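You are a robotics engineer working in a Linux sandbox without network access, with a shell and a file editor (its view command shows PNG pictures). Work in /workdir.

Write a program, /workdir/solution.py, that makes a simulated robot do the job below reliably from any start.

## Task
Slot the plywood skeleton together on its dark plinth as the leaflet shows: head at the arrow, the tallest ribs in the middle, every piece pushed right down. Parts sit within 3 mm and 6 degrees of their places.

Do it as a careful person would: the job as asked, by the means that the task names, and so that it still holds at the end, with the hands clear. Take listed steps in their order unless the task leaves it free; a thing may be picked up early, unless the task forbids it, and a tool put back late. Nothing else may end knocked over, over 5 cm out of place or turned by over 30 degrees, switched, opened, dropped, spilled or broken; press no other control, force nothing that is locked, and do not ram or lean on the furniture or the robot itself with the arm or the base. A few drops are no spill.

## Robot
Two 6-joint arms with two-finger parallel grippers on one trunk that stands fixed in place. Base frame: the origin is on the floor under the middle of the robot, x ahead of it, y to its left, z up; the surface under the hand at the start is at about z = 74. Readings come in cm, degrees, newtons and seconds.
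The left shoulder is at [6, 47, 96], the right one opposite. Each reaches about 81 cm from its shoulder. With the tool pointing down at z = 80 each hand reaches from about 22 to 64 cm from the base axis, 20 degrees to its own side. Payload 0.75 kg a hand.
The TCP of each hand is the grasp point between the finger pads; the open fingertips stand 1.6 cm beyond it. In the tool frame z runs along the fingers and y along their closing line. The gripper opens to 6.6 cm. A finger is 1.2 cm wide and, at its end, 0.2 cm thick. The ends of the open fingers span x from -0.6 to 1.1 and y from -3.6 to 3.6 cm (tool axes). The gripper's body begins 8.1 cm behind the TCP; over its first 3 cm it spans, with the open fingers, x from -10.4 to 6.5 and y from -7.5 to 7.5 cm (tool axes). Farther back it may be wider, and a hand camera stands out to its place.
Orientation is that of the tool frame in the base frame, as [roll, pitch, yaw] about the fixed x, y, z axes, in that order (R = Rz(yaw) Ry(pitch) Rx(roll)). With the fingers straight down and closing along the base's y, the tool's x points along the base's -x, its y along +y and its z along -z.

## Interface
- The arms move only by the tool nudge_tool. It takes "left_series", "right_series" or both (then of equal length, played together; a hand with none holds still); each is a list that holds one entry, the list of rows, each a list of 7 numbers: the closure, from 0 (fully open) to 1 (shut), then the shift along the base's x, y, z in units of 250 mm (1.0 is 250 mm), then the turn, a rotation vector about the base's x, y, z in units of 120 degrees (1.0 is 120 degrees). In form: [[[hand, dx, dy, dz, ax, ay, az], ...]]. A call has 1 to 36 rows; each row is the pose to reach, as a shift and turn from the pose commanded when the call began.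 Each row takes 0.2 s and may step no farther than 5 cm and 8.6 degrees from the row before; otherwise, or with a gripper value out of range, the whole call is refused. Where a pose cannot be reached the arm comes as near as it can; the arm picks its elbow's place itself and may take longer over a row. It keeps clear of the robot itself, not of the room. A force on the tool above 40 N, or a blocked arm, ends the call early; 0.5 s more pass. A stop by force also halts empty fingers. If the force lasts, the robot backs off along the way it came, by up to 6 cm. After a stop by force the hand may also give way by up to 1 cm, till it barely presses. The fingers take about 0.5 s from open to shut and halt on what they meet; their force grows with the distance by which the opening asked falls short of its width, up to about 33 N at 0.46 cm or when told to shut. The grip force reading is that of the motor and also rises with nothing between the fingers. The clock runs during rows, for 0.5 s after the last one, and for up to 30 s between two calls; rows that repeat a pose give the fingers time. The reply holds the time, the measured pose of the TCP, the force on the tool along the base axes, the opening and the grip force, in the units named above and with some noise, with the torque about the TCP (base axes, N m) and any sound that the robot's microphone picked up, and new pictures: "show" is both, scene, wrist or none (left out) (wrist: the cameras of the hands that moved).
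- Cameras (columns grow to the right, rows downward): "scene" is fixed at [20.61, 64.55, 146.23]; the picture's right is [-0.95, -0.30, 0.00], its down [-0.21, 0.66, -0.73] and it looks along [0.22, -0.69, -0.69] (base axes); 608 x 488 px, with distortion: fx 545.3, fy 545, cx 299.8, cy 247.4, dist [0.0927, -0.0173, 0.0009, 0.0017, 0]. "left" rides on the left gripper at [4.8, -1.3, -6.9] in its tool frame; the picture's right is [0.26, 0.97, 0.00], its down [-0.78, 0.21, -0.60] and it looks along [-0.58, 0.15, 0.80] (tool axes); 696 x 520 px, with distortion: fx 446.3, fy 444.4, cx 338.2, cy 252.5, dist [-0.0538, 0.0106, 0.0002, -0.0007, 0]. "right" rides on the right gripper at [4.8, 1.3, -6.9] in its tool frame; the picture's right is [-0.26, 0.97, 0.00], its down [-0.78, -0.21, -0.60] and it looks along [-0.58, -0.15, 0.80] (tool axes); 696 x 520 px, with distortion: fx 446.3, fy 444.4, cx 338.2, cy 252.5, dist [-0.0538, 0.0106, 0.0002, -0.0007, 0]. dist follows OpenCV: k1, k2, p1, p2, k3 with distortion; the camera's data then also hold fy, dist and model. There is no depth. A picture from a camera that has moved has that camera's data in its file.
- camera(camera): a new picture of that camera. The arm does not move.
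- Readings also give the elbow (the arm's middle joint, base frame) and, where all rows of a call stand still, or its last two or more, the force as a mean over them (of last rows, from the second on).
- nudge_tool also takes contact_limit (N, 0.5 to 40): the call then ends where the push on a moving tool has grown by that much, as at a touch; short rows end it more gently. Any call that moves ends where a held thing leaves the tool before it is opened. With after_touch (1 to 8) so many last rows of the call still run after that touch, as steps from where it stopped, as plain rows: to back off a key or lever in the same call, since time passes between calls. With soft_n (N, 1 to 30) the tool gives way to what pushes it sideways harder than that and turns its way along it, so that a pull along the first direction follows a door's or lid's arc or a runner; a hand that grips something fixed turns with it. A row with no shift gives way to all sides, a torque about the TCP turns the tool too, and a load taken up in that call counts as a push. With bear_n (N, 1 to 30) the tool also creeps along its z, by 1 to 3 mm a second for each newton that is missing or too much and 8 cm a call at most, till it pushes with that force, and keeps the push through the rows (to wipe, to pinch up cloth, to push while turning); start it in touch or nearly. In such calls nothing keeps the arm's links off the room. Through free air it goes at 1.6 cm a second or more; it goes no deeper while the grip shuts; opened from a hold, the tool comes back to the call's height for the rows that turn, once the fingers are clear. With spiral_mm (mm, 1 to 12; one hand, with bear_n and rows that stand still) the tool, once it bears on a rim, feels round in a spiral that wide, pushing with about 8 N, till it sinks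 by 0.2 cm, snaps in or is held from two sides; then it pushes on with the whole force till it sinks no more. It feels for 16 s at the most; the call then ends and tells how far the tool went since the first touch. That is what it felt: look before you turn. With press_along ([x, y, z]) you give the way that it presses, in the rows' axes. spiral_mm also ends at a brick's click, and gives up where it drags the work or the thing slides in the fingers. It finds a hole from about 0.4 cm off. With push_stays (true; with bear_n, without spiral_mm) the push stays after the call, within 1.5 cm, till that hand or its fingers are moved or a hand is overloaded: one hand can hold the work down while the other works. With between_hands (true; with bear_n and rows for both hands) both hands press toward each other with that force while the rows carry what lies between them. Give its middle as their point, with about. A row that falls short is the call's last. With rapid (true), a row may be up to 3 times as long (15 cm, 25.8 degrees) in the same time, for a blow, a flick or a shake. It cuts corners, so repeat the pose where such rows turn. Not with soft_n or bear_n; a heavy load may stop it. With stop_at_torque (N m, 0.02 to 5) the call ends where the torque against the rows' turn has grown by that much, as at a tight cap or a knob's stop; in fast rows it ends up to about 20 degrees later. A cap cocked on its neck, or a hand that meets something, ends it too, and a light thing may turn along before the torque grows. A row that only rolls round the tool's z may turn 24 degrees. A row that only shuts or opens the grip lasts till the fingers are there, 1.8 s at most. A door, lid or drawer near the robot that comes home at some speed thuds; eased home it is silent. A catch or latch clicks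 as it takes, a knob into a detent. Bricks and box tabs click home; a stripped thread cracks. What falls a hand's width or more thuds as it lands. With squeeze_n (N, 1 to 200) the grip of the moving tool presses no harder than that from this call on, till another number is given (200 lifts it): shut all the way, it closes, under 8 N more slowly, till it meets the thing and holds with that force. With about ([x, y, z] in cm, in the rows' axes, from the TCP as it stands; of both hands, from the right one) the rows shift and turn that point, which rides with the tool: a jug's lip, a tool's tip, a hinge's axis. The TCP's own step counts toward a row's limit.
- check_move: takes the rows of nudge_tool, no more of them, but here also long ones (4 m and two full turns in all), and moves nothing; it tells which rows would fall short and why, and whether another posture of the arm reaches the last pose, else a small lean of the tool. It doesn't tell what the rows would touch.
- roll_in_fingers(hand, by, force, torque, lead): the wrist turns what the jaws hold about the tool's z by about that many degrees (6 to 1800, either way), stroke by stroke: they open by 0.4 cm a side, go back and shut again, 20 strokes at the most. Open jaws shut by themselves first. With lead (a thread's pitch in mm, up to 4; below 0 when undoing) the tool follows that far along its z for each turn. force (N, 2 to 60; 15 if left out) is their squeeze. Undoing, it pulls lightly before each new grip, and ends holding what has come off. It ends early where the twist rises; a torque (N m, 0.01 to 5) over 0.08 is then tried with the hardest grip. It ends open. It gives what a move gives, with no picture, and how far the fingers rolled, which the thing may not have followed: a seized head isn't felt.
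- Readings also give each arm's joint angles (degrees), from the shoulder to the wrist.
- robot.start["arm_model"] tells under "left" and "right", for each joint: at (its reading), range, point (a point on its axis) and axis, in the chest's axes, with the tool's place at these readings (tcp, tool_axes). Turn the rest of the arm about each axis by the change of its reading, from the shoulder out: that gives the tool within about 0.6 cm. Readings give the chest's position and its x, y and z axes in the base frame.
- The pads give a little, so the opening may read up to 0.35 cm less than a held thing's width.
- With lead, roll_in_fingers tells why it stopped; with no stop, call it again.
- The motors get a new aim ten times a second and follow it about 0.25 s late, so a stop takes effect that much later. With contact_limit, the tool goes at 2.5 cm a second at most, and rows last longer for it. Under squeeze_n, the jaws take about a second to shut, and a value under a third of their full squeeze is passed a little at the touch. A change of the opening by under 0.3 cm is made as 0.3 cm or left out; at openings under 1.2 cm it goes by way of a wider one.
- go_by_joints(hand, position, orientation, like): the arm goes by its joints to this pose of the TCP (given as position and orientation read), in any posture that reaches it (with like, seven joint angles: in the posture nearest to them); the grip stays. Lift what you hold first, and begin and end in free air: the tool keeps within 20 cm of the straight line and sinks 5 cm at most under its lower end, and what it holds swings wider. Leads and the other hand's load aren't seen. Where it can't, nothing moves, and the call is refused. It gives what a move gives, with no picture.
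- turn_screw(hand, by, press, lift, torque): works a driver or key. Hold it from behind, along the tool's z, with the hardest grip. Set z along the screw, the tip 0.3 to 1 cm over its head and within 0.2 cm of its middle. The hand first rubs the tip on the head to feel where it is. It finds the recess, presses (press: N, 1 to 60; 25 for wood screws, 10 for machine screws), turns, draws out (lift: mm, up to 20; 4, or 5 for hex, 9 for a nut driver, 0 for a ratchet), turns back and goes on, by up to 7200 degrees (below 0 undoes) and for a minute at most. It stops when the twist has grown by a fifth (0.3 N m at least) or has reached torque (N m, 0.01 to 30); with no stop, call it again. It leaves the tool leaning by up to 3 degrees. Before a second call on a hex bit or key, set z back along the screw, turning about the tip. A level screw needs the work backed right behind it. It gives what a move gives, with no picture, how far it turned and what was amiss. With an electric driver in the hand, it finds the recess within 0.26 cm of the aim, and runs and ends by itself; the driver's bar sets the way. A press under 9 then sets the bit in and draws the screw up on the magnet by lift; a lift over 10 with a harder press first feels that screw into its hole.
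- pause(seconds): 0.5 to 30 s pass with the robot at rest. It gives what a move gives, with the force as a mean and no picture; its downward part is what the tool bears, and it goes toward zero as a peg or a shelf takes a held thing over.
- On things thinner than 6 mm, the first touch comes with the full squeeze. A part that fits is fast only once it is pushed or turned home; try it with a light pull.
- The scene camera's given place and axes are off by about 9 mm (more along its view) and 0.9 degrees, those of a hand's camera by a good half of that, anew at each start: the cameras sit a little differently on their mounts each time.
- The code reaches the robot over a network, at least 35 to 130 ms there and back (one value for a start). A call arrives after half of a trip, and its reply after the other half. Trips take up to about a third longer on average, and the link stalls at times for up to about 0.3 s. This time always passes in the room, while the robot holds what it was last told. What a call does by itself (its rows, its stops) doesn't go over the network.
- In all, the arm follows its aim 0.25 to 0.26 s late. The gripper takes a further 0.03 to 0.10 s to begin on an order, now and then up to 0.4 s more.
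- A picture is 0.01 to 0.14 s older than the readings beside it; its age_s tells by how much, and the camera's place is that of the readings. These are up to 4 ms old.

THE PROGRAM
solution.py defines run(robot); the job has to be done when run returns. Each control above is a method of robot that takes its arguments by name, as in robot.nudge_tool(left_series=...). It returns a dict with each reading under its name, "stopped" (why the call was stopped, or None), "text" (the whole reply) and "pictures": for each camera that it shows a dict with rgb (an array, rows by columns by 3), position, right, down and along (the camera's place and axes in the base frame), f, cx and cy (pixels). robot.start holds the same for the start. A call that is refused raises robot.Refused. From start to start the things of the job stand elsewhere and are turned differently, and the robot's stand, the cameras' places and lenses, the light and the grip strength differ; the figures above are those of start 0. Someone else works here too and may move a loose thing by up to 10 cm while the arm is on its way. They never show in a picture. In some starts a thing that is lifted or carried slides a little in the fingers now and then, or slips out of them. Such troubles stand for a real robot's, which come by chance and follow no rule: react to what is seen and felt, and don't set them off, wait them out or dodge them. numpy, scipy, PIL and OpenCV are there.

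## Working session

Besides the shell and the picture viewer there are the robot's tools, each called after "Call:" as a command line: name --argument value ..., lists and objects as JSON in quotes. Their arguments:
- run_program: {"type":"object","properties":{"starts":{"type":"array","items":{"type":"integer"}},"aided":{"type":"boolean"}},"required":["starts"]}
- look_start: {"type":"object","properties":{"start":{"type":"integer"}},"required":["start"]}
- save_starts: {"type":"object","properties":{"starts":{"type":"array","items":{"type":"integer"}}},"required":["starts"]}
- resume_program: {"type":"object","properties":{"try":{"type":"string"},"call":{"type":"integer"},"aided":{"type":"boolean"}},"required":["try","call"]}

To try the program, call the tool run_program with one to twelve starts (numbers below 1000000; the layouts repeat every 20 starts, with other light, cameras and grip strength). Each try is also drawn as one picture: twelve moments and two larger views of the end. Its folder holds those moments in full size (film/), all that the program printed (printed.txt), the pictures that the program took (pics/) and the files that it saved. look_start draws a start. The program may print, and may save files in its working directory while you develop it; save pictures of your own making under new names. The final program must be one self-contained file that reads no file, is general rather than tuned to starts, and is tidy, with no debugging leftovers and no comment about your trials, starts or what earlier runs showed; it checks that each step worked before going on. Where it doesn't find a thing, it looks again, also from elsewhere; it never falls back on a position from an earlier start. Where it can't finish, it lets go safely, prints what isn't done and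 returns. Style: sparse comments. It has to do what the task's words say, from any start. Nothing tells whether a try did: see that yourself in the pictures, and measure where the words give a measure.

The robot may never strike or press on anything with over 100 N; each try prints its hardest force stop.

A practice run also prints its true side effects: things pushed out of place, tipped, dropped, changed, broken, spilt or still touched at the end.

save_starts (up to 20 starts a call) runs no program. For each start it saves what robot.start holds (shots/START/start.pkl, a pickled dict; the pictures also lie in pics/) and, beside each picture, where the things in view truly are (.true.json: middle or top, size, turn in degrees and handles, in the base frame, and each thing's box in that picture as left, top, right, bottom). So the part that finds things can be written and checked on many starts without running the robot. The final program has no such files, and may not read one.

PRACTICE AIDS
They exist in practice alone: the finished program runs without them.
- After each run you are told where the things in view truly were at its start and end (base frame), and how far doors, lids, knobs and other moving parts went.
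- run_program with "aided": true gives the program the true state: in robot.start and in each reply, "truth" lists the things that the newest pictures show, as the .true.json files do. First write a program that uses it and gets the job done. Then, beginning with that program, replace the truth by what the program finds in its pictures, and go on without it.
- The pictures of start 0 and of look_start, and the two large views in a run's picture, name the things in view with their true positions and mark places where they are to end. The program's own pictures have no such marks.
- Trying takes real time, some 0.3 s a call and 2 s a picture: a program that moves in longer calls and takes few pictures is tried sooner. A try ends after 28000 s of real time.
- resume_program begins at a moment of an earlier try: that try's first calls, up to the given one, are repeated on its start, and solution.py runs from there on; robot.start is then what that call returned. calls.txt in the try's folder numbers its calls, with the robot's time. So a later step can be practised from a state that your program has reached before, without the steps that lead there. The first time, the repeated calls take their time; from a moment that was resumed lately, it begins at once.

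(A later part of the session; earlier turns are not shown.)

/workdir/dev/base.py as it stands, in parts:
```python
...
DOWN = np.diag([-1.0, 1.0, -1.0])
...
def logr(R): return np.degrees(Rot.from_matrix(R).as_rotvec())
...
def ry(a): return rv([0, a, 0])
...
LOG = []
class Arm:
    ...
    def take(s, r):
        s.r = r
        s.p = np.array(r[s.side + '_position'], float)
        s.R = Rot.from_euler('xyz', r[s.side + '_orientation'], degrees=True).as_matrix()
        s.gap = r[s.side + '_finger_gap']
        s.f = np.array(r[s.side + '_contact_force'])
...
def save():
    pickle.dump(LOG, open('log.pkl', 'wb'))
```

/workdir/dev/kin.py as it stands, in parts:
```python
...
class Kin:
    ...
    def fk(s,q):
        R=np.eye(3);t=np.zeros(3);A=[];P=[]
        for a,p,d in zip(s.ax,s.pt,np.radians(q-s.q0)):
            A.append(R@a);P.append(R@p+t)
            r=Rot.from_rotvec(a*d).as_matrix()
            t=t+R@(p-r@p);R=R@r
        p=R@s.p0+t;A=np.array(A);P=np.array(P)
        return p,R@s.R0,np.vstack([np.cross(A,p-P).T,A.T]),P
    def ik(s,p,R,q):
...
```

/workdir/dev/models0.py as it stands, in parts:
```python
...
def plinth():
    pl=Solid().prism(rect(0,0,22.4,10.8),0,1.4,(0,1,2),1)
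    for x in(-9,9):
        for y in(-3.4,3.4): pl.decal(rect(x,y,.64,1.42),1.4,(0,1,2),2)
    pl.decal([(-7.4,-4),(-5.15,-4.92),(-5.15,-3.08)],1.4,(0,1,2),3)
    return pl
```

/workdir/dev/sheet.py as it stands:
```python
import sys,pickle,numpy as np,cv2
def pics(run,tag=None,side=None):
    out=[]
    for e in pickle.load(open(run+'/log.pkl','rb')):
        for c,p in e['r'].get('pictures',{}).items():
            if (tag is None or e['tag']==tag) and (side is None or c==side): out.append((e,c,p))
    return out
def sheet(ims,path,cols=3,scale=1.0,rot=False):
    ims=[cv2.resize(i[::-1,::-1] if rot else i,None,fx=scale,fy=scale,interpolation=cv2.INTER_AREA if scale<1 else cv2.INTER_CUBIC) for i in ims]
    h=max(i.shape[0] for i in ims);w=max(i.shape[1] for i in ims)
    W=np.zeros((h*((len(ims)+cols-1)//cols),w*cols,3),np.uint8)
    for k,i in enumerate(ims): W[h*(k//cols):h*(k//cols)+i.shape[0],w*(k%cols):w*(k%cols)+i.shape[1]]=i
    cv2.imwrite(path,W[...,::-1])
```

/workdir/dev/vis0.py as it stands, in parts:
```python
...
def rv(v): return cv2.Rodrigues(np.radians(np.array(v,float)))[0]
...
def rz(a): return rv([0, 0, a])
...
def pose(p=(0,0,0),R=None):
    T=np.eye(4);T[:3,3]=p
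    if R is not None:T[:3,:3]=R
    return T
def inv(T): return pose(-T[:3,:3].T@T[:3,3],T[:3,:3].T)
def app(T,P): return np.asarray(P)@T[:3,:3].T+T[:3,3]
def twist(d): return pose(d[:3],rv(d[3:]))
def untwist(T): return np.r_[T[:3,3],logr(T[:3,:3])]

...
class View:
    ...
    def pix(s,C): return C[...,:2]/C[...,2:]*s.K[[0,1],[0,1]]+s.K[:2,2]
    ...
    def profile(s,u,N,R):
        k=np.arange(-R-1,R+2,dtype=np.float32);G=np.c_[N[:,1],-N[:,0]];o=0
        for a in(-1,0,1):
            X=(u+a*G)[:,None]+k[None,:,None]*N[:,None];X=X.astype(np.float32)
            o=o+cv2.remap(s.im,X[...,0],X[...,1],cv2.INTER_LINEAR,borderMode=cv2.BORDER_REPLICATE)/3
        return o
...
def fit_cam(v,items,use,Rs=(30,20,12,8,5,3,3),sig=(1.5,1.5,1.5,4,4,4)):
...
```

View /workdir/tmp/a.png

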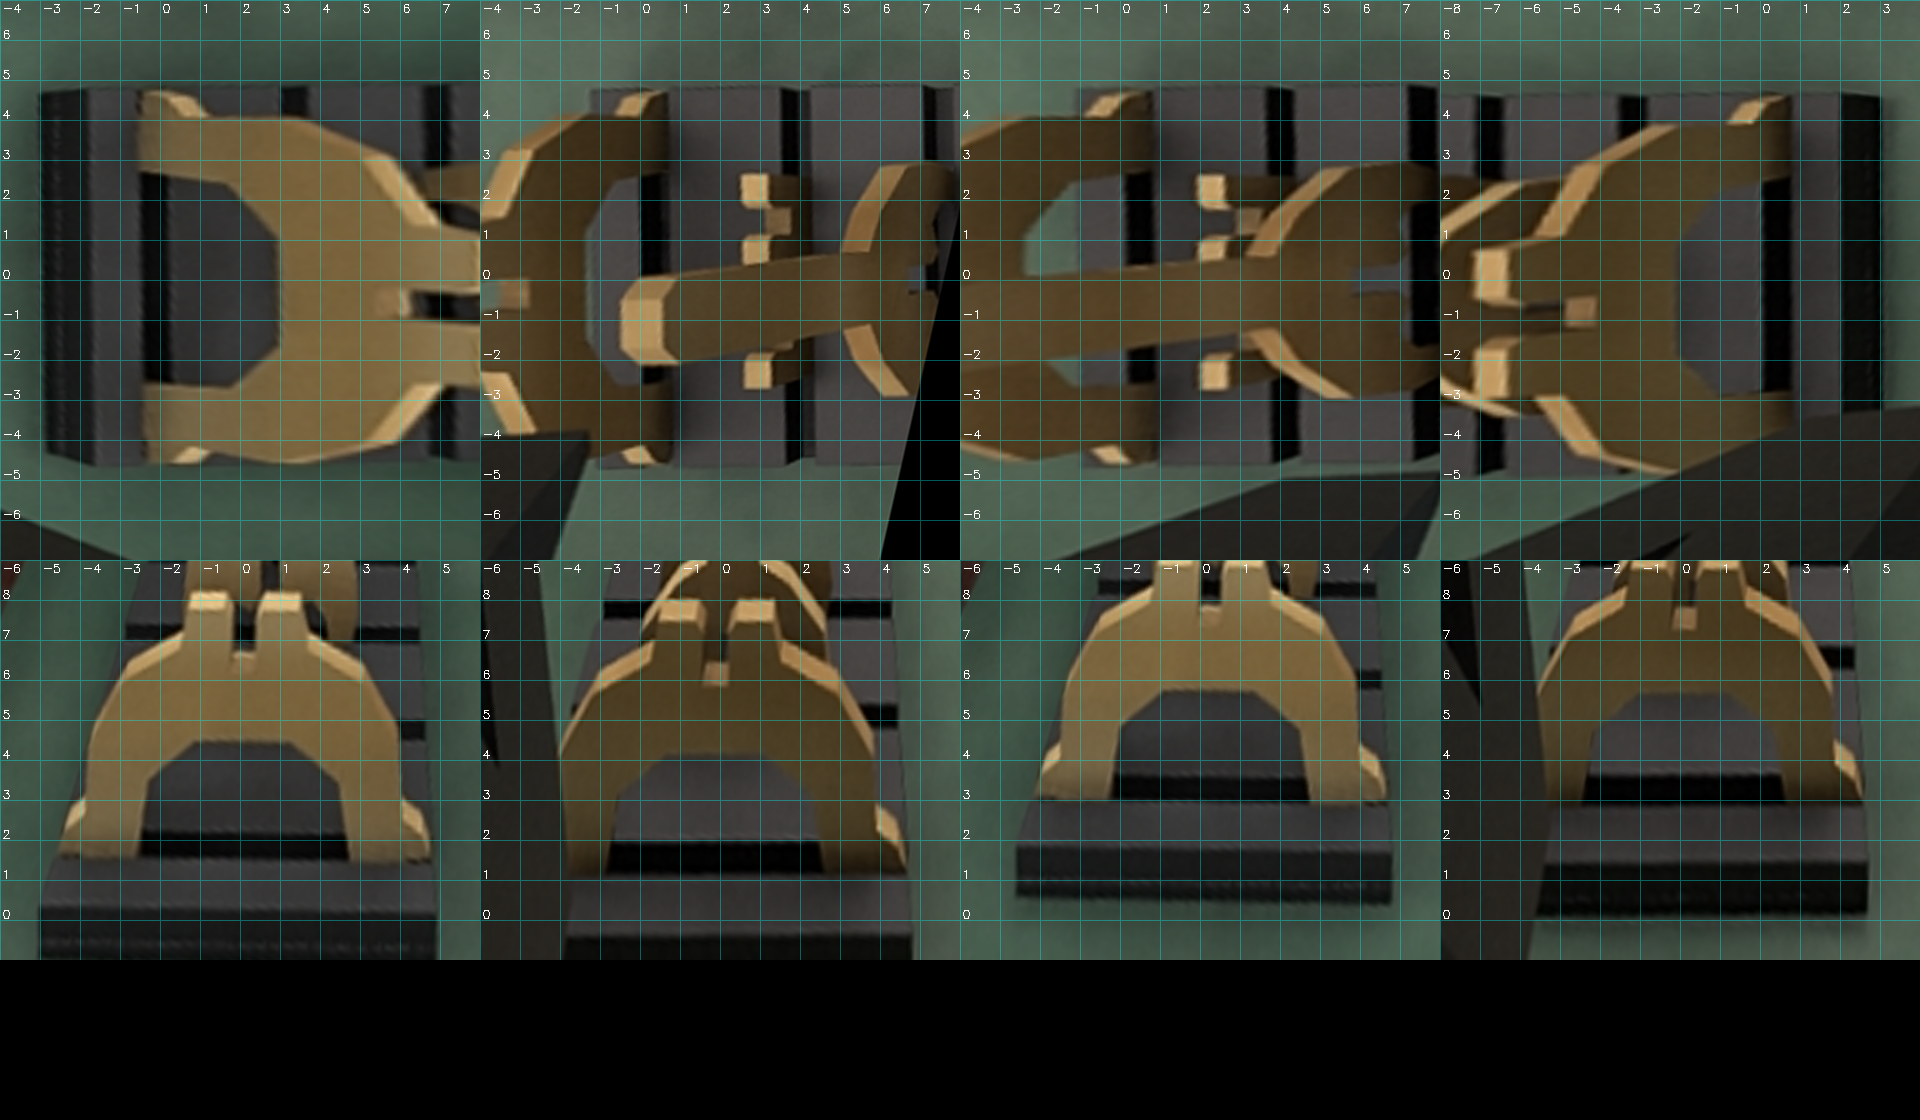

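```bash
cd /workdir; python3 -c "
import sys; sys.path.insert(0,'dev')
from sheet import *; from vis0 import *
P=pics('runs/004_start14','grip')
g=lambda im:(255*(im/255.)**.45).astype(np.uint8)
sheet([g(View(P[k][2]).rgb) for k in (0,2,3,5,7,8)],'tmp/a.png',3,1.0)
print([P[k][0]['r'][P[k][1]+'_finger_gap'] for k in range(10)])
"
```

```text
[6.59, 4.61, 2.59, 1.31, 0.0, 6.59, 4.61, 2.59, 1.31, 0.0]
```

View /workdir/tmp/a.png

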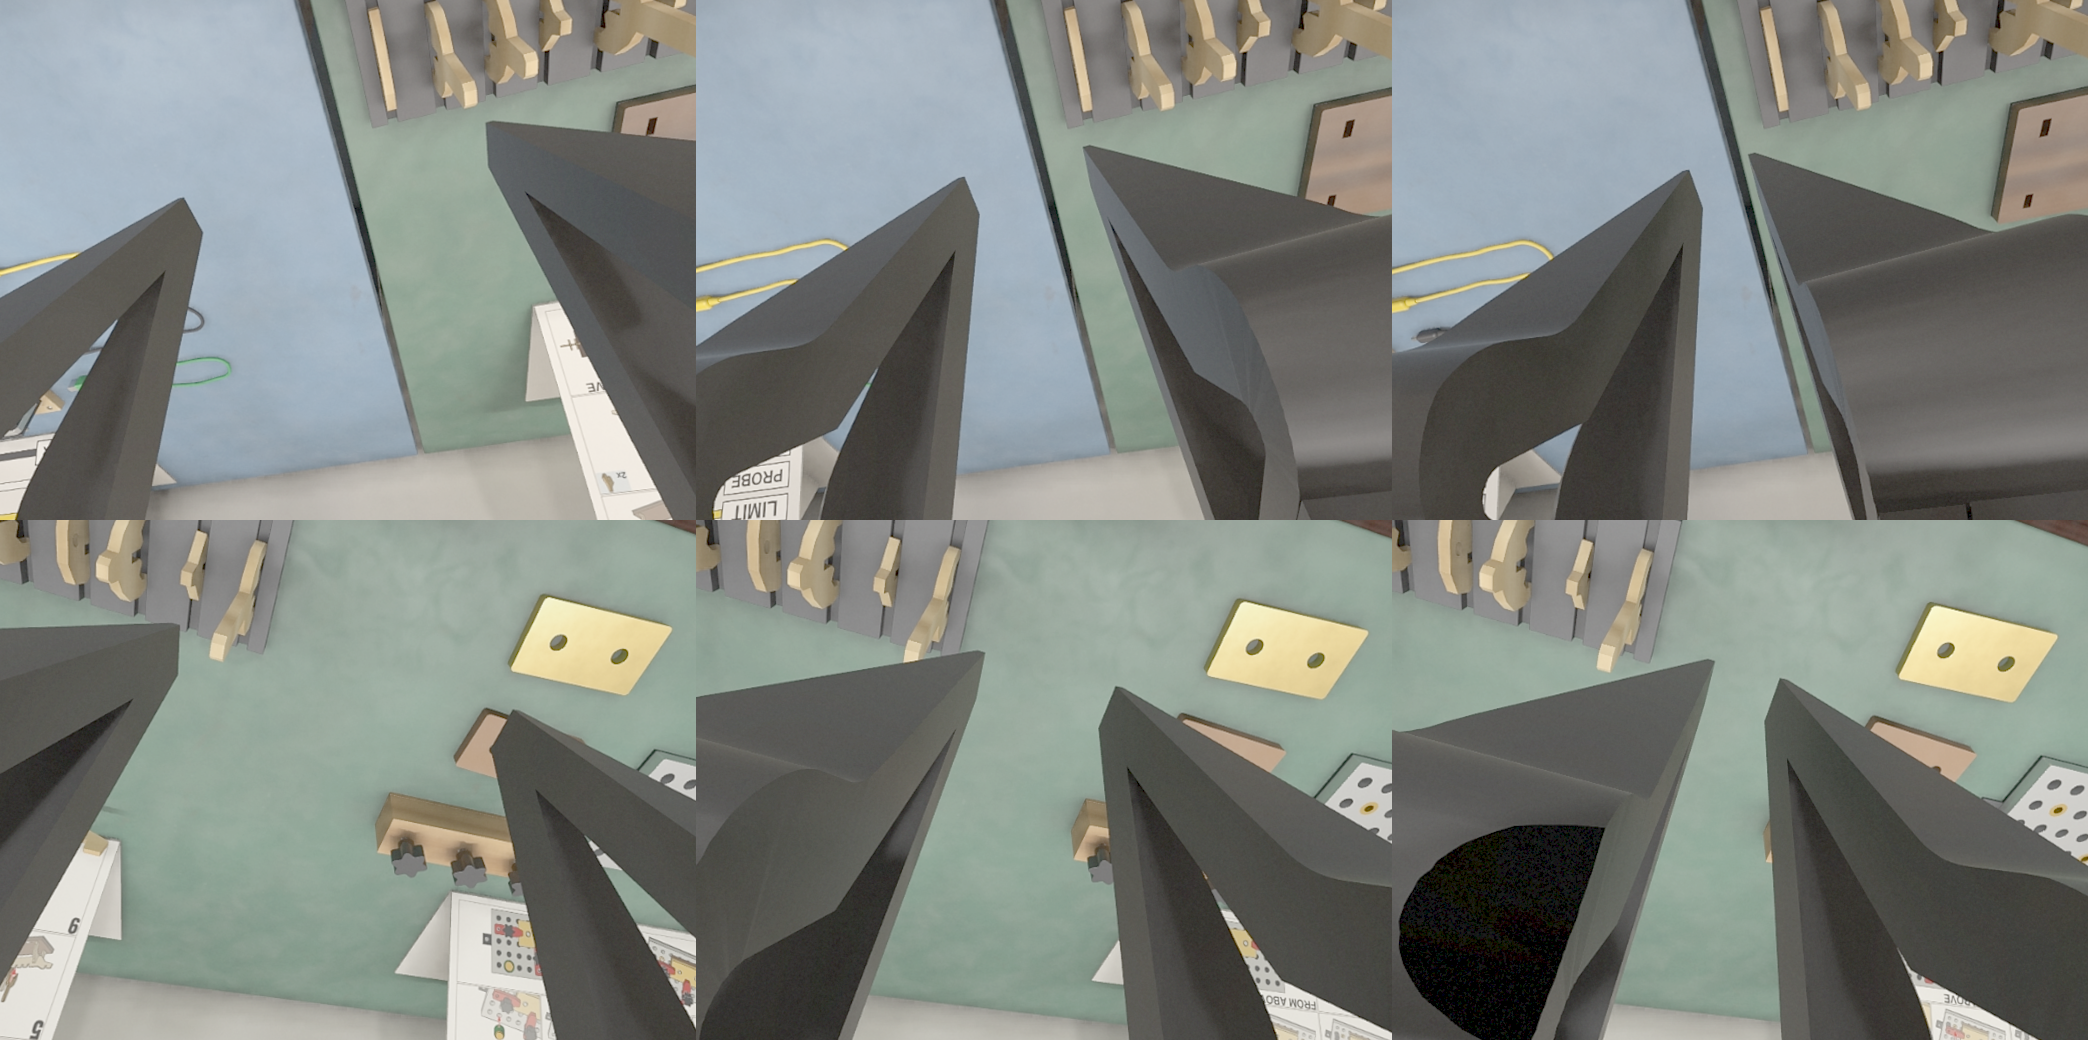

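```bash
cd /workdir; cat > dev/fingerfit.py <<'EOF'
import sys; sys.path.insert(0,'dev')
from sheet import *; from vis0 import *
from scipy.optimize import least_squares
np.set_printoptions(precision=3,suppress=True,linewidth=150)
def tool(r,s): return pose(r[s+'_position'],Rot.from_euler('xyz',r[s+'_orientation'],degrees=True).as_matrix())
obs=[];cams={}
def add(key,r,s):
    v=View(r['pictures'][s]);cams.setdefault(key,inv(tool(r,s))@v.T0);obs.append(dict(key=key,v=v,gap=r[s+'_finger_gap'],s=s))
for e,c,p in pics('runs/004_start14','grip'):
    if e['r'][c+'_finger_gap']>.5: add((14,c),e['r'],c)
for n in range(20):
    st=pickle.load(open(f'shots/{n}/start.pkl','rb'))
    for c in('left','right'): add((n,c),st,c)
for c in('left','right'):
    M=np.mean([cams[k] for k in cams if k[1]==c],0);M[:3,:3]=Rot.from_matrix(M[:3,:3]).as_matrix();print(c,untwist(M),M)
    for k in cams:
        if k[1]==c:cams[k]=M
keys=list(cams)
def lines(g):
    A=np.array([g[0],g[1],g[2]]);B=np.array([g[3],g[4],g[5]]);A2=A+[0,.15,0]
    return [(np.array([g[6],g[7],1.5]),np.array([g[8],g[9],-1.5])),(A,B),(B,np.array([g[10],g[11],-2.5]))]
g=np.array([.85,0,1.6,-.35,0,1.6,.85,.2,1.6,1.2,-1.3,0]);g0=g.copy()
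def proj(o,d,P,sg):
    P=(P+[0,o['gap']/2,0])*[1,sg,1];return o['v'].pix(app(inv(cams[o['key']]@twist(d)),P))
def res(o,d,g):
    out=[]
    for sg,li,pts in o['pts']:
        a,b=proj(o,d,np.array(lines(g)[li]),sg);t=(b-a)/np.linalg.norm(b-a);out.append((pts-a)@[-t[1],t[0]])
    return np.concatenate(out)
def measure(o,d,g,R):
    o['pts']=[];v=o['v']
    for sg in(-1,1):
        for li,L in enumerate(lines(g)):
            a,b=proj(o,d,np.array(L),sg);t=(b-a)/np.linalg.norm(b-a);N=np.array([-t[1],t[0]])
            cen=proj(o,d,np.array([[.3,.3,0.3]]),sg)[0]
            if (cen-a)@N>0:N=-N
            u=a+(b-a)*np.linspace(.2,.8,6)[:,None] if li==1 else a+(b-a)*np.linspace(.04,1,30)[:,None]
            u=u[(u>8).all(1)&(u<(688,512)).all(1)]
            p=v.profile(u,np.tile(N,(len(u),1)),R+1).mean(2);G=np.log(p[:,2:]+8)-np.log(p[:,:-2]+8);G*=p[:,:-2]<60
            G2=p[:,2:]-p[:,:-2]
            i=G[:,1:-1].argmax(1);r=np.arange(len(u))
            i=np.clip(i-1+np.stack([G2[r,i],G2[r,i+1],G2[r,i+2]],1).argmax(1),0,2*R)
            x,y,z=G2[r,i],G2[r,i+1],G2[r,i+2]
            off=i-R+np.clip(.5*(x-z)/np.minimum(x-2*y+z,-1e-6),-.6,.6)
            o['pts'].append((sg,li,(u+off[:,None]*N)[y>8]))
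SIG=np.array([.3,.3,.3,.35,.35,.35])
D={k:np.zeros(6) for k in keys}
def solve(ob,ks,geo=True,fs=1):
    global g
    def f(x):
        gg=x[:12] if geo else g;dd=dict(zip(ks,x[12:].reshape(-1,6)))
        r=np.concatenate([res(o,dd[o['key']],gg) for o in ob]);r=r/np.sqrt(1+np.abs(r)/fs)
        return np.r_[r,(x[12:].reshape(-1,6)/SIG).ravel(),(x[:12]-g0)/.5]
    r=least_squares(f,np.r_[g,np.concatenate([D[k] for k in ks])],max_nfev=12)
    if geo:g=r.x[:12]
    for k,d in zip(ks,r.x[12:].reshape(-1,6)):D[k]=d
for R in(40,30,20,10,5,3):
    for o in obs[:8]:measure(o,D[o['key']],g,R)
    solve(obs[:8],keys[:2],fs=R/10);print(R,g,[np.median(np.abs(res(o,D[o['key']],g))).round(2) for o in obs[:8]])
for o in obs[8:]:
    if o['key'][0]==14: measure(o,D[o['key']],g,3);continue
    for R in(45,30,15,6,3): measure(o,D[o['key']],g,R);solve([o],[o['key']],False,fs=R/10)
for it in range(2):
    for o in obs:measure(o,D[o['key']],g,3)
    solve(obs,keys);print(g)
print(np.array([np.median(np.abs(res(o,D[o['key']],g))) for o in obs]))
X=np.array([D[k] for k in keys]);print(X.mean(0),X.std(0));print(keys[:2],X[:2])
EOF
time python3 dev/fingerfit.py
```

```text
left [  4.785  -1.255  -6.915 -31.176 -24.003  72.437] [[ 0.256 -0.775 -0.577  4.785]
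 [ 0.967  0.205  0.153 -1.255]
 [ 0.    -0.597  0.802 -6.915]
 [ 0.     0.     0.     1.   ]]
right [  4.79    1.269  -6.916 -25.694 -33.385 100.81 ] [[-0.256 -0.775 -0.577  4.79 ]
 [ 0.967 -0.206 -0.153  1.269]
 [-0.    -0.597  0.802 -6.916]
 [ 0.     0.     0.     1.   ]]
40 [ 0.857 -0.049  1.582  0.084 -0.02   1.203  1.086  0.156  1.669  1.459 -1.443  0.429] [np.float64(0.22), np.float64(0.27), np.float64(0.29), np.float64(0.19), np.float64(0.18), np.float64(0.29), np.float64(0.42), np.float64(0.4)]
30 [ 0.862 -0.015  1.429  0.135 -0.035  1.381  1.078  0.154  1.66   1.46  -1.443  0.425] [np.float64(0.15), np.float64(0.19), np.float64(0.24), np.float64(0.2), np.float64(0.19), np.float64(0.27), np.float64(0.38), np.float64(0.3)]
20 [ 0.86  -0.013  1.436  0.129 -0.03   1.392  1.077  0.154  1.657  1.466 -1.43   0.42 ] [np.float64(0.16), np.float64(0.16), np.float64(0.21), np.float64(0.16), np.float64(0.13), np.float64(0.16), np.float64(0.29), np.float64(0.27)]
10 [ 0.853 -0.007  1.452  0.103 -0.016  1.435  1.073  0.16   1.654  1.467 -1.402  0.406] [np.float64(0.21), np.float64(0.14), np.float64(0.19), np.float64(0.15), np.float64(0.16), np.float64(0.17), np.float64(0.22), np.float64(0.3)]
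5 [ 0.854 -0.006  1.453  0.102 -0.017  1.434  1.071  0.16   1.65   1.47  -1.375  0.392] [np.float64(0.13), np.float64(0.15), np.float64(0.17), np.float64(0.15), np.float64(0.12), np.float64(0.18), np.float64(0.21), np.float64(0.18)]
3 [ 0.855 -0.006  1.455  0.104 -0.017  1.432  1.07   0.161  1.65   1.469 -1.375  0.392] [np.float64(0.12), np.float64(0.14), np.float64(0.16), np.float64(0.15), np.float64(0.12), np.float64(0.18), np.float64(0.21), np.float64(0.17)]
[ 0.852  0.001  1.529 -0.078 -0.013  1.507  0.903  0.203  1.505  1.487 -1.535  0.389]
[ 0.852  0.     1.525 -0.079 -0.013  1.505  0.902  0.203  1.503  1.487 -1.532  0.387]
[0.089 0.17  0.156 0.236 0.085 0.234 0.184 0.175 0.075 0.044 0.063 0.053 0.102 0.062 0.044 0.066 0.059 0.072 0.115 0.072 0.054 0.1   0.072 0.045
 0.051 0.104 0.064 0.096 0.082 0.049 0.073 0.076 0.068 0.074 0.049 0.058 0.098 0.077 0.165 0.049 0.073 0.06  0.086 0.056 0.088 0.05  0.064 0.046]
[-0.051  0.005  0.003 -0.024 -0.014 -0.047] [0.349 0.313 0.609 0.312 0.27  0.264]
[(14, 'right'), (14, 'left')] [[ 0.063  0.089 -0.219 -0.418 -0.213  0.057]
 [-0.071  0.202  0.666 -0.079 -0.228 -0.173]]
real	0m45.238s
user	0m50.503s
sys	0m0.339s
```

```bash
cd /workdir
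cat > dev/kinfit0.py <<'EOF'
import sys; sys.path.insert(0,'dev')
from sheet import *; from models0 import *; from kin import *
from scipy.optimize import least_squares
np.set_printoptions(precision=2,suppress=True,linewidth=150)
def tool(r,s): return pose(r[s+'_position'],Rot.from_euler('xyz',r[s+'_orientation'],degrees=True).as_matrix())
P=pics('runs/004_start14','view');st=pickle.load(open('shots/14/start.pkl','rb'))
pl=plinth();T=pose((47.9,-4.1,74),rz(-90));Ts=pickle.load(open('tmp/T14.pkl','rb'))
mount={'right':[0.063,0.089,-0.219,-0.418,-0.213,0.057],'left':[-0.071,0.202,0.666,-0.079,-0.228,-0.173]}
out={}
for s,ks in(('right',[0,1,2,3,5,6,11,12,13]),('left',[16,17,18,20,21,22,26,27,28])):
    K=Kin(st,s);D=[]
    for k in ks:
        e,c,p=P[k];v=View(p);v.T=Ts[k];fit_cam(v,[(pl,T)],[0],Rs=(3,3),sig=(9,9,9,30,30,30))
        Tt=tool(e['r'],s);q=K.ik(Tt[:3,3],Tt[:3,:3],np.array(e['r'][s+'_joint angles'])[J])[0]
        D.append((q,inv(Tt)@v.T0@twist(mount[s]),v.T,np.linalg.cholesky(np.linalg.inv(v.cov*.1+np.diag([.02]*3+[.05]*3)**2)).T))
    def pred(x,q,M):
        p,R,Jm,Pt=K.fk(q);g=-Jm[2]/40
        p,R,_,_=K.fk(q+x[:6]+x[6:12]*g);return twist(x[12:18])@pose(p,R)@M@twist(x[18:24])
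    for name,sg in(('offs',[3]*6+[1e-3]*6+[.05,.05,.05,.01,.01,.3]+[.05]*6),('offs+sag',[3]*6+[2]*6+[.05,.05,.05,.01,.01,.3]+[.05]*6),('all',[3]*6+[2]*6+[.5]*6+[.5]*6)):
        f=lambda x:np.r_[np.concatenate([L@untwist(inv(Tm)@pred(x,q,M)) for q,M,Tm,L in D]),x/sg]
        r=least_squares(f,np.zeros(24));print(s,name,round(2*r.cost,1),r.x)
        if name=='offs+sag':out[s]=r.x;print(np.array([untwist(inv(Tm)@pred(r.x,q,M)) for q,M,Tm,L in D]))
pickle.dump(out,open('tmp/kin14.pkl','wb'))
EOF
python3 dev/kinfit0.py
```

```text
right offs 105.5 [ 1.13  0.18 -0.03 -0.54 -2.8  -1.4   0.    0.    0.   -0.    0.   -0.   -0.02 -0.08 -0.03  0.01 -0.   -0.82  0.06  0.01  0.01 -0.17  0.   -0.01]
right offs+sag 86.8 [ 1.14  0.36 -1.6  -0.57 -2.71 -1.46  0.   -0.14  1.86 -0.7  -1.03  0.   -0.03 -0.04 -0.05  0.   -0.   -0.9   0.04 -0.02  0.01 -0.1   0.02  0.01]
[[ 0.01  0.08  0.01  0.2   0.02  0.01]
 [ 0.03  0.02 -0.01  0.03 -0.05 -0.07]
 [-0.   -0.13  0.01 -0.29 -0.02 -0.04]
 [ 0.01 -0.1  -0.04 -0.28  0.01  0.03]
 [-0.04  0.02 -0.    0.06  0.05  0.09]
 [-0.    0.02  0.01  0.05 -0.05  0.02]
 [-0.01 -0.04 -0.02 -0.07  0.02  0.01]
 [ 0.03 -0.04  0.   -0.05 -0.03 -0.05]
 [ 0.13  0.1   0.16  0.23 -0.26 -0.14]]
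right all 64.3 [ 0.87 -0.01 -1.29 -0.57 -2.68 -1.34  0.   -0.13  1.56 -0.45 -1.01  0.   -0.64 -0.47 -0.24 -0.21  0.24 -0.54  0.04  0.01 -0.02 -0.23  0.03 -0.02]
left offs 101.5 [-0.04 -0.22  0.19 -0.9   0.51  1.39  0.   -0.   -0.    0.   -0.   -0.   -0.02 -0.2  -0.01  0.01  0.   -0.28 -0.04  0.    0.14 -0.04 -0.07 -0.05]
left offs+sag 87.5 [-0.02 -0.17  0.39 -0.9   0.6   1.39  0.    0.03 -0.4  -0.27 -0.57  0.   -0.02 -0.18 -0.03  0.01  0.   -0.26 -0.04  0.02  0.11 -0.01 -0.05 -0.04]
[[ 0.04 -0.1   0.03 -0.11 -0.    0.02]
 [ 0.03 -0.11 -0.02 -0.29 -0.02 -0.01]
 [ 0.13 -0.09  0.02 -0.22 -0.42 -0.16]
 [ 0.02  0.    0.   -0.02 -0.09 -0.04]
 [-0.01  0.03 -0.03  0.06  0.02 -0.03]
 [-0.19  0.08 -0.08 -0.01  0.24  0.13]
 [ 0.07  0.08 -0.06 -0.04 -0.04 -0.02]
 [ 0.   -0.02  0.   -0.    0.09  0.02]
 [-0.04 -0.07  0.03  0.08  0.06  0.09]]
left all 26.8 [ 0.35 -0.54  0.26 -1.17  0.59  1.12  0.    0.07 -0.22 -0.07 -0.08  0.   -0.54 -0.6   0.13 -0.05  0.52  0.38 -0.04  0.01  0.12 -0.06  0.02 -0.04]
```

```bash
cd /workdir; cat > dev/fric0.py <<'EOF'
import sys; sys.path.insert(0,'dev')
from sheet import *; from vis0 import *; from kin import *
np.set_printoptions(precision=2,suppress=True,linewidth=170,formatter={'float':lambda x:'%6.2f'%x})
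def tool(r,s): return pose(r[s+'_position'],Rot.from_euler('xyz',r[s+'_orientation'],degrees=True).as_matrix())
st=pickle.load(open('shots/14/start.pkl','rb'));log=pickle.load(open('runs/004_start14/log.pkl','rb'))
s='right';K=Kin(st,s);C=tool(st,s);q=K.q0.copy();n=0
for e in log:
    if e['side']!=s:continue
    C=pose(C[:3,3]+e['d'],rv(e['w'])@C[:3,:3]);T=tool(e['r'],s);q0=q
    q=K.ik(T[:3,3],T[:3,:3],np.array(e['r'][s+'_joint angles'])[J])[0];qc=K.ik(C[:3,3],C[:3,:3],q)[0]
    Jm=K.fk(q)[2];tau=-Jm.T@np.r_[np.array(e['r'][s+'_contact_force'])/100,e['r'][s+'_moment']]
    n+=1
    if e['tag']!='small' or n%3==0: print(e['tag'][:4].ljust(4),'dq',q-q0,'lag',qc-q,'tau',tau)
EOF
python3 dev/fric0.py
```

```text
grip dq [-26.49 -36.85  52.98   0.39 -16.78 -26.45] lag [  0.39   0.14   0.69  -0.41  -0.97   0.37] tau [ -0.34  -0.05   3.75  -0.17   2.24  -0.00]
grip dq [  0.24  -0.06   0.68  -0.18  -0.75  -0.03] lag [  0.53   0.36   0.69  -0.64  -1.18   0.78] tau [  0.25   0.27   3.45   0.05   1.69  -0.03]
grip dq [  0.09   0.02   0.16  -0.18  -0.31   0.03] lag [  0.59   0.56   0.53  -0.69  -1.08   1.15] tau [  0.27  -0.08   1.78   0.13   0.84   0.02]
grip dq [ -0.10  -0.04   0.06   0.09  -0.06   0.08] lag [  0.74   0.79   0.32  -0.83  -0.91   1.43] tau [ -0.29   0.11   1.05  -0.10   0.21   0.05]
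grip dq [  0.11  -0.01  -0.07  -0.09   0.12   0.63] lag [  0.79   1.03   0.17  -0.87  -0.87   1.09] tau [  0.17  -0.31  -1.76   0.05  -0.56   0.01]
view dq [ 22.51  37.91 -41.85  -8.19  -1.97  23.50] lag [  0.11   1.27  -1.78  -0.30   0.74   0.50] tau [  0.86  -1.77  -5.55  -0.11  -3.33  -0.00]
view dq [  1.31   1.71   8.91 -10.03 -17.08   7.91] lag [ -0.04   1.10  -0.49  -0.09   0.34   0.37] tau [ -0.12   2.93   3.11   0.32   0.86  -0.04]
view dq [ -5.31   3.82  -0.33   0.77  -3.70  -4.70] lag [ -0.17   0.88  -0.98   0.08   0.54  -0.02] tau [  0.45   0.34  -2.57  -0.06  -2.18   0.00]
view dq [ -6.39   4.98  -7.04  10.67   7.00 -12.12] lag [  0.07   1.46  -2.12  -0.38   1.26   0.29] tau [  0.24  -2.07  -5.69  -0.09  -3.30   0.01]
view dq [ -3.58  -6.42   7.29  11.48 -10.42 -53.67] lag [  0.34  -1.58   0.26  -1.43  -0.94   1.12] tau [ -0.22   0.29   4.75  -0.14   3.07   0.01]
view dq [ -5.98   1.68  -8.26  16.56  14.74 -56.01] lag [  0.40  -0.18   0.79  -0.84  -2.40   0.33] tau [ -1.41  -1.64  -5.43   0.51  -3.36   0.04]
view dq [  3.25   9.67   0.92  10.94 -13.84  -6.64] lag [  0.83  -0.08   0.85  -0.58  -2.82   0.39] tau [ -0.62   0.85  -1.70   0.23  -1.80   0.06]
view dq [  8.99 -12.23   4.90 -30.94  -7.72  70.17] lag [  0.45  -1.40  -0.99  -1.69  -0.07   1.75] tau [  0.56  -4.07  -3.23   0.10  -0.79  -0.04]
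view dq [  5.38   1.06   5.83 -54.52  -1.76  84.55] lag [  0.15   0.98  -1.48   0.20   0.77   0.39] tau [  1.97  -0.00  -3.68  -0.64  -2.19  -0.02]
view dq [-18.52   2.91   5.66  42.10 -20.85 -62.15] lag [  0.45   0.77  -0.32  -3.23   0.08   3.39] tau [ -0.73   1.99   1.05   0.06   0.11   0.11]
view dq [ 10.46 -16.56   3.29  -4.31  34.92  27.50] lag [  0.46  -0.68  -0.43  -0.32   0.01   1.03] tau [  0.50  -1.86  -0.29   0.20   0.74   0.06]
view dq [-19.29 -11.14   9.90  27.50  14.15 -119.00] lag [  0.38  -1.56   1.19  -0.73  -2.40   0.18] tau [  0.08  -1.73  -0.32   0.18   1.03  -0.01]
view dq [ 14.20   4.87  -7.09  -3.02  -3.85  13.88] lag [  1.01   0.33   0.61  -1.62  -2.71   1.41] tau [  0.16  -1.35  -4.29   0.36  -2.55   0.00]
view dq [ 11.07  13.39 -17.07  -2.01   2.43  12.21] lag [  0.81   0.51  -0.23  -1.49  -1.19   1.47] tau [ -0.80  -1.36  -5.08  -0.15  -2.98  -0.03]
view dq [ -1.92  -6.90   6.69  -7.62   9.48  90.07] lag [ -0.01  -0.86   0.37  -0.26  -0.10   0.61] tau [ -0.44   0.38   4.45  -0.26   3.28  -0.01]
fr   dq [  3.15   9.77  -2.53 -16.67 -22.76  11.67] lag [ -0.11   1.08  -1.80  -0.04   0.71  -0.05] tau [  0.93  -0.37  -3.18  -0.13  -2.37  -0.02]
smal dq [ -0.19   0.21  -0.41   0.02   0.05  -0.33] lag [ -0.16   1.09  -1.61   0.03   0.90   0.10] tau [  0.10  -0.80  -4.53  -0.41  -2.68   0.04]
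smal dq [ -0.11   0.15  -0.34   0.07   0.15  -0.18] lag [ -0.13   1.13  -1.37  -0.04   0.65   0.23] tau [  0.21  -1.71  -5.29  -0.52  -2.90  -0.00]
smal dq [ -0.00   0.02  -0.05   0.01   0.03  -0.01] lag [ -0.05   1.04  -1.34  -0.02   0.69   0.20] tau [  0.49  -0.30  -2.58  -0.03  -1.66   0.07]
smal dq [  0.02  -0.02   0.05  -0.01  -0.03   0.03] lag [  0.20   0.67  -0.76  -0.13   0.56   0.54] tau [ -0.68   1.74   3.00   0.18   1.51   0.06]
smal dq [  0.06   0.01   0.04   0.07   0.03   0.03] lag [  0.09   0.23  -0.36  -0.30   0.32   0.52] tau [ -0.22   1.47   3.30   0.25   1.68  -0.00]
smal dq [  0.12  -0.01   0.06  -0.04  -0.01   0.15] lag [  0.08  -0.13  -0.29  -0.22   0.22   0.39] tau [ -0.25   1.18   3.52   0.22   1.88  -0.05]
smal dq [  0.08  -0.04   0.47   0.04  -0.22   0.06] lag [  0.20  -0.41  -0.74  -0.27   0.45   0.54] tau [ -0.10   0.46   4.08   0.29   2.46  -0.07]
smal dq [  0.04  -0.03   0.04  -0.11  -0.05   0.10] lag [  0.19  -0.17  -1.36  -0.17   0.63   0.47] tau [ -0.16  -1.08   0.83  -0.08   0.94  -0.03]
smal dq [  0.11  -0.04  -0.04  -0.04  -0.04   0.10] lag [  0.11   0.24  -1.77  -0.20   0.82   0.42] tau [  1.06  -2.66  -3.85  -0.25  -1.54  -0.05]
smal dq [  0.11  -0.03  -0.30   0.01   0.20   0.02] lag [  0.16   0.63  -1.54  -0.23   0.64   0.53] tau [  1.04  -1.96  -3.91  -0.22  -1.84   0.02]
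smal dq [ -0.01   0.01  -0.03   0.01   0.02  -0.02] lag [ -0.09   0.27  -0.89  -0.19   0.43   0.35] tau [ -0.95   0.29   1.67  -0.20   0.89  -0.03]
smal dq [ -0.02   0.01   0.00  -0.04   0.04  -0.08] lag [ -0.10  -0.13  -0.60  -0.17   0.37   0.22] tau [ -0.56   0.77   3.50   0.15   2.02  -0.05]
smal dq [ -0.02   0.02   0.07   0.01   0.05  -0.00] lag [ -0.01  -0.52  -0.37  -0.20   0.07   0.37] tau [ -0.88   0.54   4.17   0.22   2.57   0.00]
smal dq [ -0.03  -0.01   0.28  -0.05  -0.27   0.06] lag [ -0.02  -0.84  -0.43  -0.17   0.32   0.34] tau [ -1.17   0.28   4.45   0.10   2.84  -0.04]
smal dq [ -0.01  -0.05   0.05   0.00  -0.01  -0.01] lag [  0.01  -0.98  -0.43  -0.10   0.24   0.30] tau [ -0.80   0.26   4.46   0.31   2.93   0.06]
smal dq [  0.00  -0.05   0.01   0.01   0.03  -0.01] lag [  0.04  -0.99  -0.83   0.00   0.78   0.17] tau [ -0.88  -1.06   2.66   0.08   2.46   0.02]
smal dq [ -0.01  -0.10   0.02   0.04   0.22  -0.05] lag [  0.04  -0.98  -1.19  -0.01   0.85   0.18] tau [ -0.09  -1.79   0.56   0.07   1.26   0.04]
smal dq [  0.02  -0.04   0.03  -0.10  -0.04   0.07] lag [  0.03  -0.85  -1.01   0.03   0.62   0.23] tau [  0.01  -1.71   0.04   0.01   0.78   0.02]
smal dq [  0.02   0.01  -0.03  -0.02  -0.11   0.02] lag [  0.05  -0.60  -0.64  -0.14   0.25   0.49] tau [ -0.43  -0.06   2.15   0.13   1.33   0.05]
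smal dq [ -0.00   0.03  -0.03  -0.00  -0.00   0.00] lag [  0.07  -0.33  -0.58  -0.30   0.22   0.59] tau [ -0.95   0.99   4.41   0.11   2.53  -0.05]
smal dq [ -0.00  -0.01   0.02  -0.03  -0.15   0.02] lag [  0.05  -0.07  -0.41  -0.31   0.06   0.59] tau [ -0.60   0.89   2.63  -0.01   1.29  -0.06]
smal dq [  0.06  -0.02   0.12  -0.13  -0.14   0.15] lag [  0.00   0.19  -0.65  -0.20   0.25   0.30] tau [  0.08   1.68   3.84   0.38   1.80  -0.01]
     dq [-19.45 -38.54  18.63  17.62  32.62 -27.74] lag [  0.39  -0.51   0.97  -0.26  -0.12   0.31] tau [  0.14   0.58   4.08   0.14   2.50  -0.01]
```

```bash
cd /workdir; cat > dev/e3.py <<'EOF'
class JArm(Arm):
    def __init__(s, robot, side):
        super().__init__(robot, side)
        s.K = Kin(robot.start, side); s.qc = s.K.q0.copy(); s.q = s.qc.copy()
    def rows(s, Q, tag='', **kw):
        p0, R0 = s.K.fk(s.qc)[:2]; rows = []
        for q in Q:
            p, R = s.K.fk(q)[:2]
            rows.append([float(x) for x in [s.grip, *((p - p0) / 25), *(logr(R @ R0.T) / 120)]])
        r = s.robot.nudge_tool(**{s.side + '_series': [rows]}, **kw); s.take(r); s.qc = Q[-1].copy()
        s.q = s.K.ik(s.p, s.R, np.array(r[s.side + '_joint angles'])[J])[0]
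        LOG.append(dict(tag=tag, side=s.side, qc=s.qc.copy(), q=s.q.copy(), r=r))
        if r['stopped']: print(tag, r['stopped'])
        return r
    def jmove(s, q, tag='', hold=0, **kw):
        n = int(np.ceil(np.abs(q - s.qc).max() / 3.0)) or 1
        while n > 30:
            s.rows([s.qc + (q - s.qc) * (i + 1) / n for i in range(30)], tag); n -= 30
        return s.rows([s.qc + (q - s.qc) * min(1, (i + 1) / n) for i in range(n + hold)], tag, **kw)
def run(robot):
    L, R = JArm(robot, 'left'), JArm(robot, 'right')
    try:
        for A, sg in ((L, 1), (R, -1)):
            A.jmove(A.K.ik(np.array([30, 38 * sg, 105]), DOWN, A.qc)[0], 'park')
        for A, sg in ((R, -1), (L, 1)):
            home = A.qc.copy()
            for p, a in (([47, 8 * sg, 94], 22), ([33, 22 * sg, 96], 15)):
                q0 = A.K.ik(np.array(p), rz(-90 * sg) @ ry(-a) @ DOWN, A.qc)[0]
                A.jmove(q0, 'go')
                S = np.array([1, 1, -1, 1, 1, 1]) * .5
                for k in [1, 2, 3, 4, 5, 6, 5, 4, 3, 2, 1, 0, -1, -2, -3, -4, -5, -6, -5, -4, -3, -2, -1, 0]:
                    A.rows([q0 + k * S], 'tri')
                A.rows([q0] * 15, 'wait')
                for amp in (3, 2):
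                    A.rows([q0 + S * 2 * amp * (1 - i / 10) * (-1) ** i for i in range(11) for _ in range(2)], 'dither')
                    A.jmove(q0 + S * 6, 'out'); A.jmove(q0, 'back')
                A.jmove(home, 'home'); A.jmove(q0, 'go')
                A.grip = 1.0; A.rows([q0], 'grip'); A.grip = 0.0; A.rows([q0], 'grip')
            A.jmove(home, 'home')
    finally:
        save()
EOF
cat dev/base.py dev/kin.py dev/e3.py > solution.py
```

```text
(no output)
```

Call:
run_program --starts '[14,9]' --aided true

```text
start 14: the program crashed; ended at 36 s after 29 calls; force stops 0; side effects: none; picture: runs/005_start14/film.png
truly, at the start (base frame, cm): dark plinth middle [47.9, -4.1, 74.7], turned -90.0 degrees; pair of legs middle [34.2, 5.7, 78.0], turned -92.0 degrees; pair of legs middle [34.4, -10.5, 78.0], turned -90.0 degrees; backbone middle [58.6, 5.4, 77.0], turned -96.0 degrees; shortest rib middle [34.8, 23.7, 78.0], turned -92.0 degrees; short rib middle [34.5, -24.9, 78.9], turned -90.0 degrees; tall rib middle [34.4, 12.9, 79.8], turned -92.0 degrees; tallest rib middle [35.1, 30.9, 80.7], turned -92.0 degrees; tallest rib middle [34.4, -17.7, 80.7], turned -90.0 degrees; tall rib middle [34.5, -28.5, 79.8], turned -90.0 degrees; short rib middle [34.6, 16.5, 78.9], turned -92.0 degrees; shortest rib middle [34.3, 9.3, 78.0], turned -92.0 degrees; tail bone middle [35.0, 27.3, 76.5], turned -92.0 degrees; tail bone middle [34.5, -21.3, 76.5], turned -90.0 degrees; neck crosspiece middle [34.4, -14.1, 75.9], turned -90.0 degrees; skull half middle [34.7, 20.1, 76.3], turned -2.0 degrees
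truly, at the end (base frame, cm): dark plinth middle [47.9, -4.1, 74.7], turned -90.0 degrees; pair of legs middle [34.2, 5.7, 78.0], turned -92.0 degrees; pair of legs middle [34.4, -10.5, 78.0], turned -90.0 degrees; backbone middle [58.6, 5.4, 77.0], turned -96.0 degrees; shortest rib middle [34.8, 23.7, 78.0], turned -92.0 degrees; short rib middle [34.5, -24.9, 78.9], turned -90.0 degrees; tall rib middle [34.4, 12.9, 79.8], turned -92.0 degrees; tallest rib middle [35.1, 30.9, 80.7], turned -92.0 degrees; tallest rib middle [34.4, -17.7, 80.7], turned -90.0 degrees; tall rib middle [34.5, -28.5, 79.8], turned -90.0 degrees; short rib middle [34.6, 16.5, 78.9], turned -92.0 degrees; shortest rib middle [34.3, 9.3, 78.0], turned -92.0 degrees; tail bone middle [35.0, 27.3, 76.5], turned -92.0 degrees; tail bone middle [34.5, -21.3, 76.5], turned -90.0 degrees; neck crosspiece middle [34.4, -14.1, 75.9], turned -90.0 degrees; skull half middle [34.7, 20.1, 76.3], turned -2.0 degrees
Traceback (most recent call last):
  File "solution.py", line 104, in run
    A.rows([q0 + S * 2 * amp * (1 - i / 10) * (-1) ** i for i in range(11) for _ in range(2)], 'dither')
    ~~~~~~^^^^^^^^^^^^^^^^^^^^^^^^^^^^^^^^^^^^^^^^^^^^^^^^^^^^^^^^^^^^^^^^^^^^^^^^^^^^^^^^^^^^^^^^^^^^^^
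  File "solution.py", line 79, in rows
    r = s.robot.nudge_tool(**{s.side + '_series': [rows]}, **kw); s.take(r); s.qc = Q[-1].copy()
Refused: row 3 steps farther than a row can; nothing moved

start 9: the program crashed; ended at 35 s after 29 calls; force stops 0; side effects: none; picture: runs/005_start9/film.png
truly, at the start (base frame, cm): dark plinth middle [47.5, -13.7, 74.7], turned -99.0 degrees; pair of legs middle [33.4, -2.1, 78.0], turned -91.0 degrees; pair of legs middle [32.0, -9.8, 78.0], turned -91.0 degrees; backbone middle [58.8, -12.2, 77.0], turned -90.0 degrees; shortest rib middle [33.9, 15.9, 78.0], turned -91.0 degrees; short rib middle [31.7, -24.2, 78.9], turned -91.0 degrees; tall rib middle [33.6, 5.1, 79.8], turned -91.0 degrees; tallest rib middle [34.0, 23.1, 80.7], turned -91.0 degrees; tallest rib middle [31.8, -17.0, 80.7], turned -91.0 degrees; tall rib middle [31.6, -27.8, 79.8], turned -91.0 degrees; short rib middle [33.7, 8.7, 78.9], turned -91.0 degrees; shortest rib middle [33.5, 1.5, 78.0], turned -91.0 degrees; tail bone middle [34.0, 19.5, 76.5], turned -91.0 degrees; tail bone middle [31.7, -20.6, 76.5], turned -91.0 degrees; neck crosspiece middle [31.9, -13.4, 75.9], turned -91.0 degrees; skull half middle [33.7, 12.3, 76.3], turned -1.0 degrees
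truly, at the end (base frame, cm): dark plinth middle [47.5, -13.7, 74.7], turned -99.0 degrees; pair of legs middle [33.4, -2.1, 78.0], turned -91.0 degrees; pair of legs middle [32.0, -9.8, 78.0], turned -91.0 degrees; backbone middle [58.8, -12.2, 77.0], turned -90.0 degrees; shortest rib middle [33.9, 15.9, 78.0], turned -91.0 degrees; short rib middle [31.7, -24.2, 78.9], turned -91.0 degrees; tall rib middle [33.6, 5.1, 79.8], turned -91.0 degrees; tallest rib middle [34.0, 23.1, 80.7], turned -91.0 degrees; tallest rib middle [31.8, -17.0, 80.7], turned -91.0 degrees; tall rib middle [31.6, -27.8, 79.8], turned -91.0 degrees; short rib middle [33.7, 8.7, 78.9], turned -91.0 degrees; shortest rib middle [33.5, 1.5, 78.0], turned -91.0 degrees; tail bone middle [34.0, 19.5, 76.5], turned -91.0 degrees; tail bone middle [31.7, -20.6, 76.5], turned -91.0 degrees; neck crosspiece middle [31.9, -13.4, 75.9], turned -91.0 degrees; skull half middle [33.7, 12.3, 76.3], turned -1.0 degrees
Traceback (most recent call last):
  File "solution.py", line 104, in run
    A.rows([q0 + S * 2 * amp * (1 - i / 10) * (-1) ** i for i in range(11) for _ in range(2)], 'dither')
    ~~~~~~^^^^^^^^^^^^^^^^^^^^^^^^^^^^^^^^^^^^^^^^^^^^^^^^^^^^^^^^^^^^^^^^^^^^^^^^^^^^^^^^^^^^^^^^^^^^^^
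  File "solution.py", line 79, in rows
    r = s.robot.nudge_tool(**{s.side + '_series': [rows]}, **kw); s.take(r); s.qc = Q[-1].copy()
Refused: row 3 steps farther than a row can; nothing moved
```

```bash
cd /workdir; ls runs; python3 -c "
import matplotlib; print(matplotlib.__version__)"
```

```text
002_start4
003_start0
004_start14
005_start14
005_start9Traceback (most recent call last):
  File "<string>", line 2, in <module>
    import matplotlib; print(matplotlib.__version__)
    ^^^^^^^^^^^^^^^^^
ModuleNotFoundError: No module named 'matplotlib'
```

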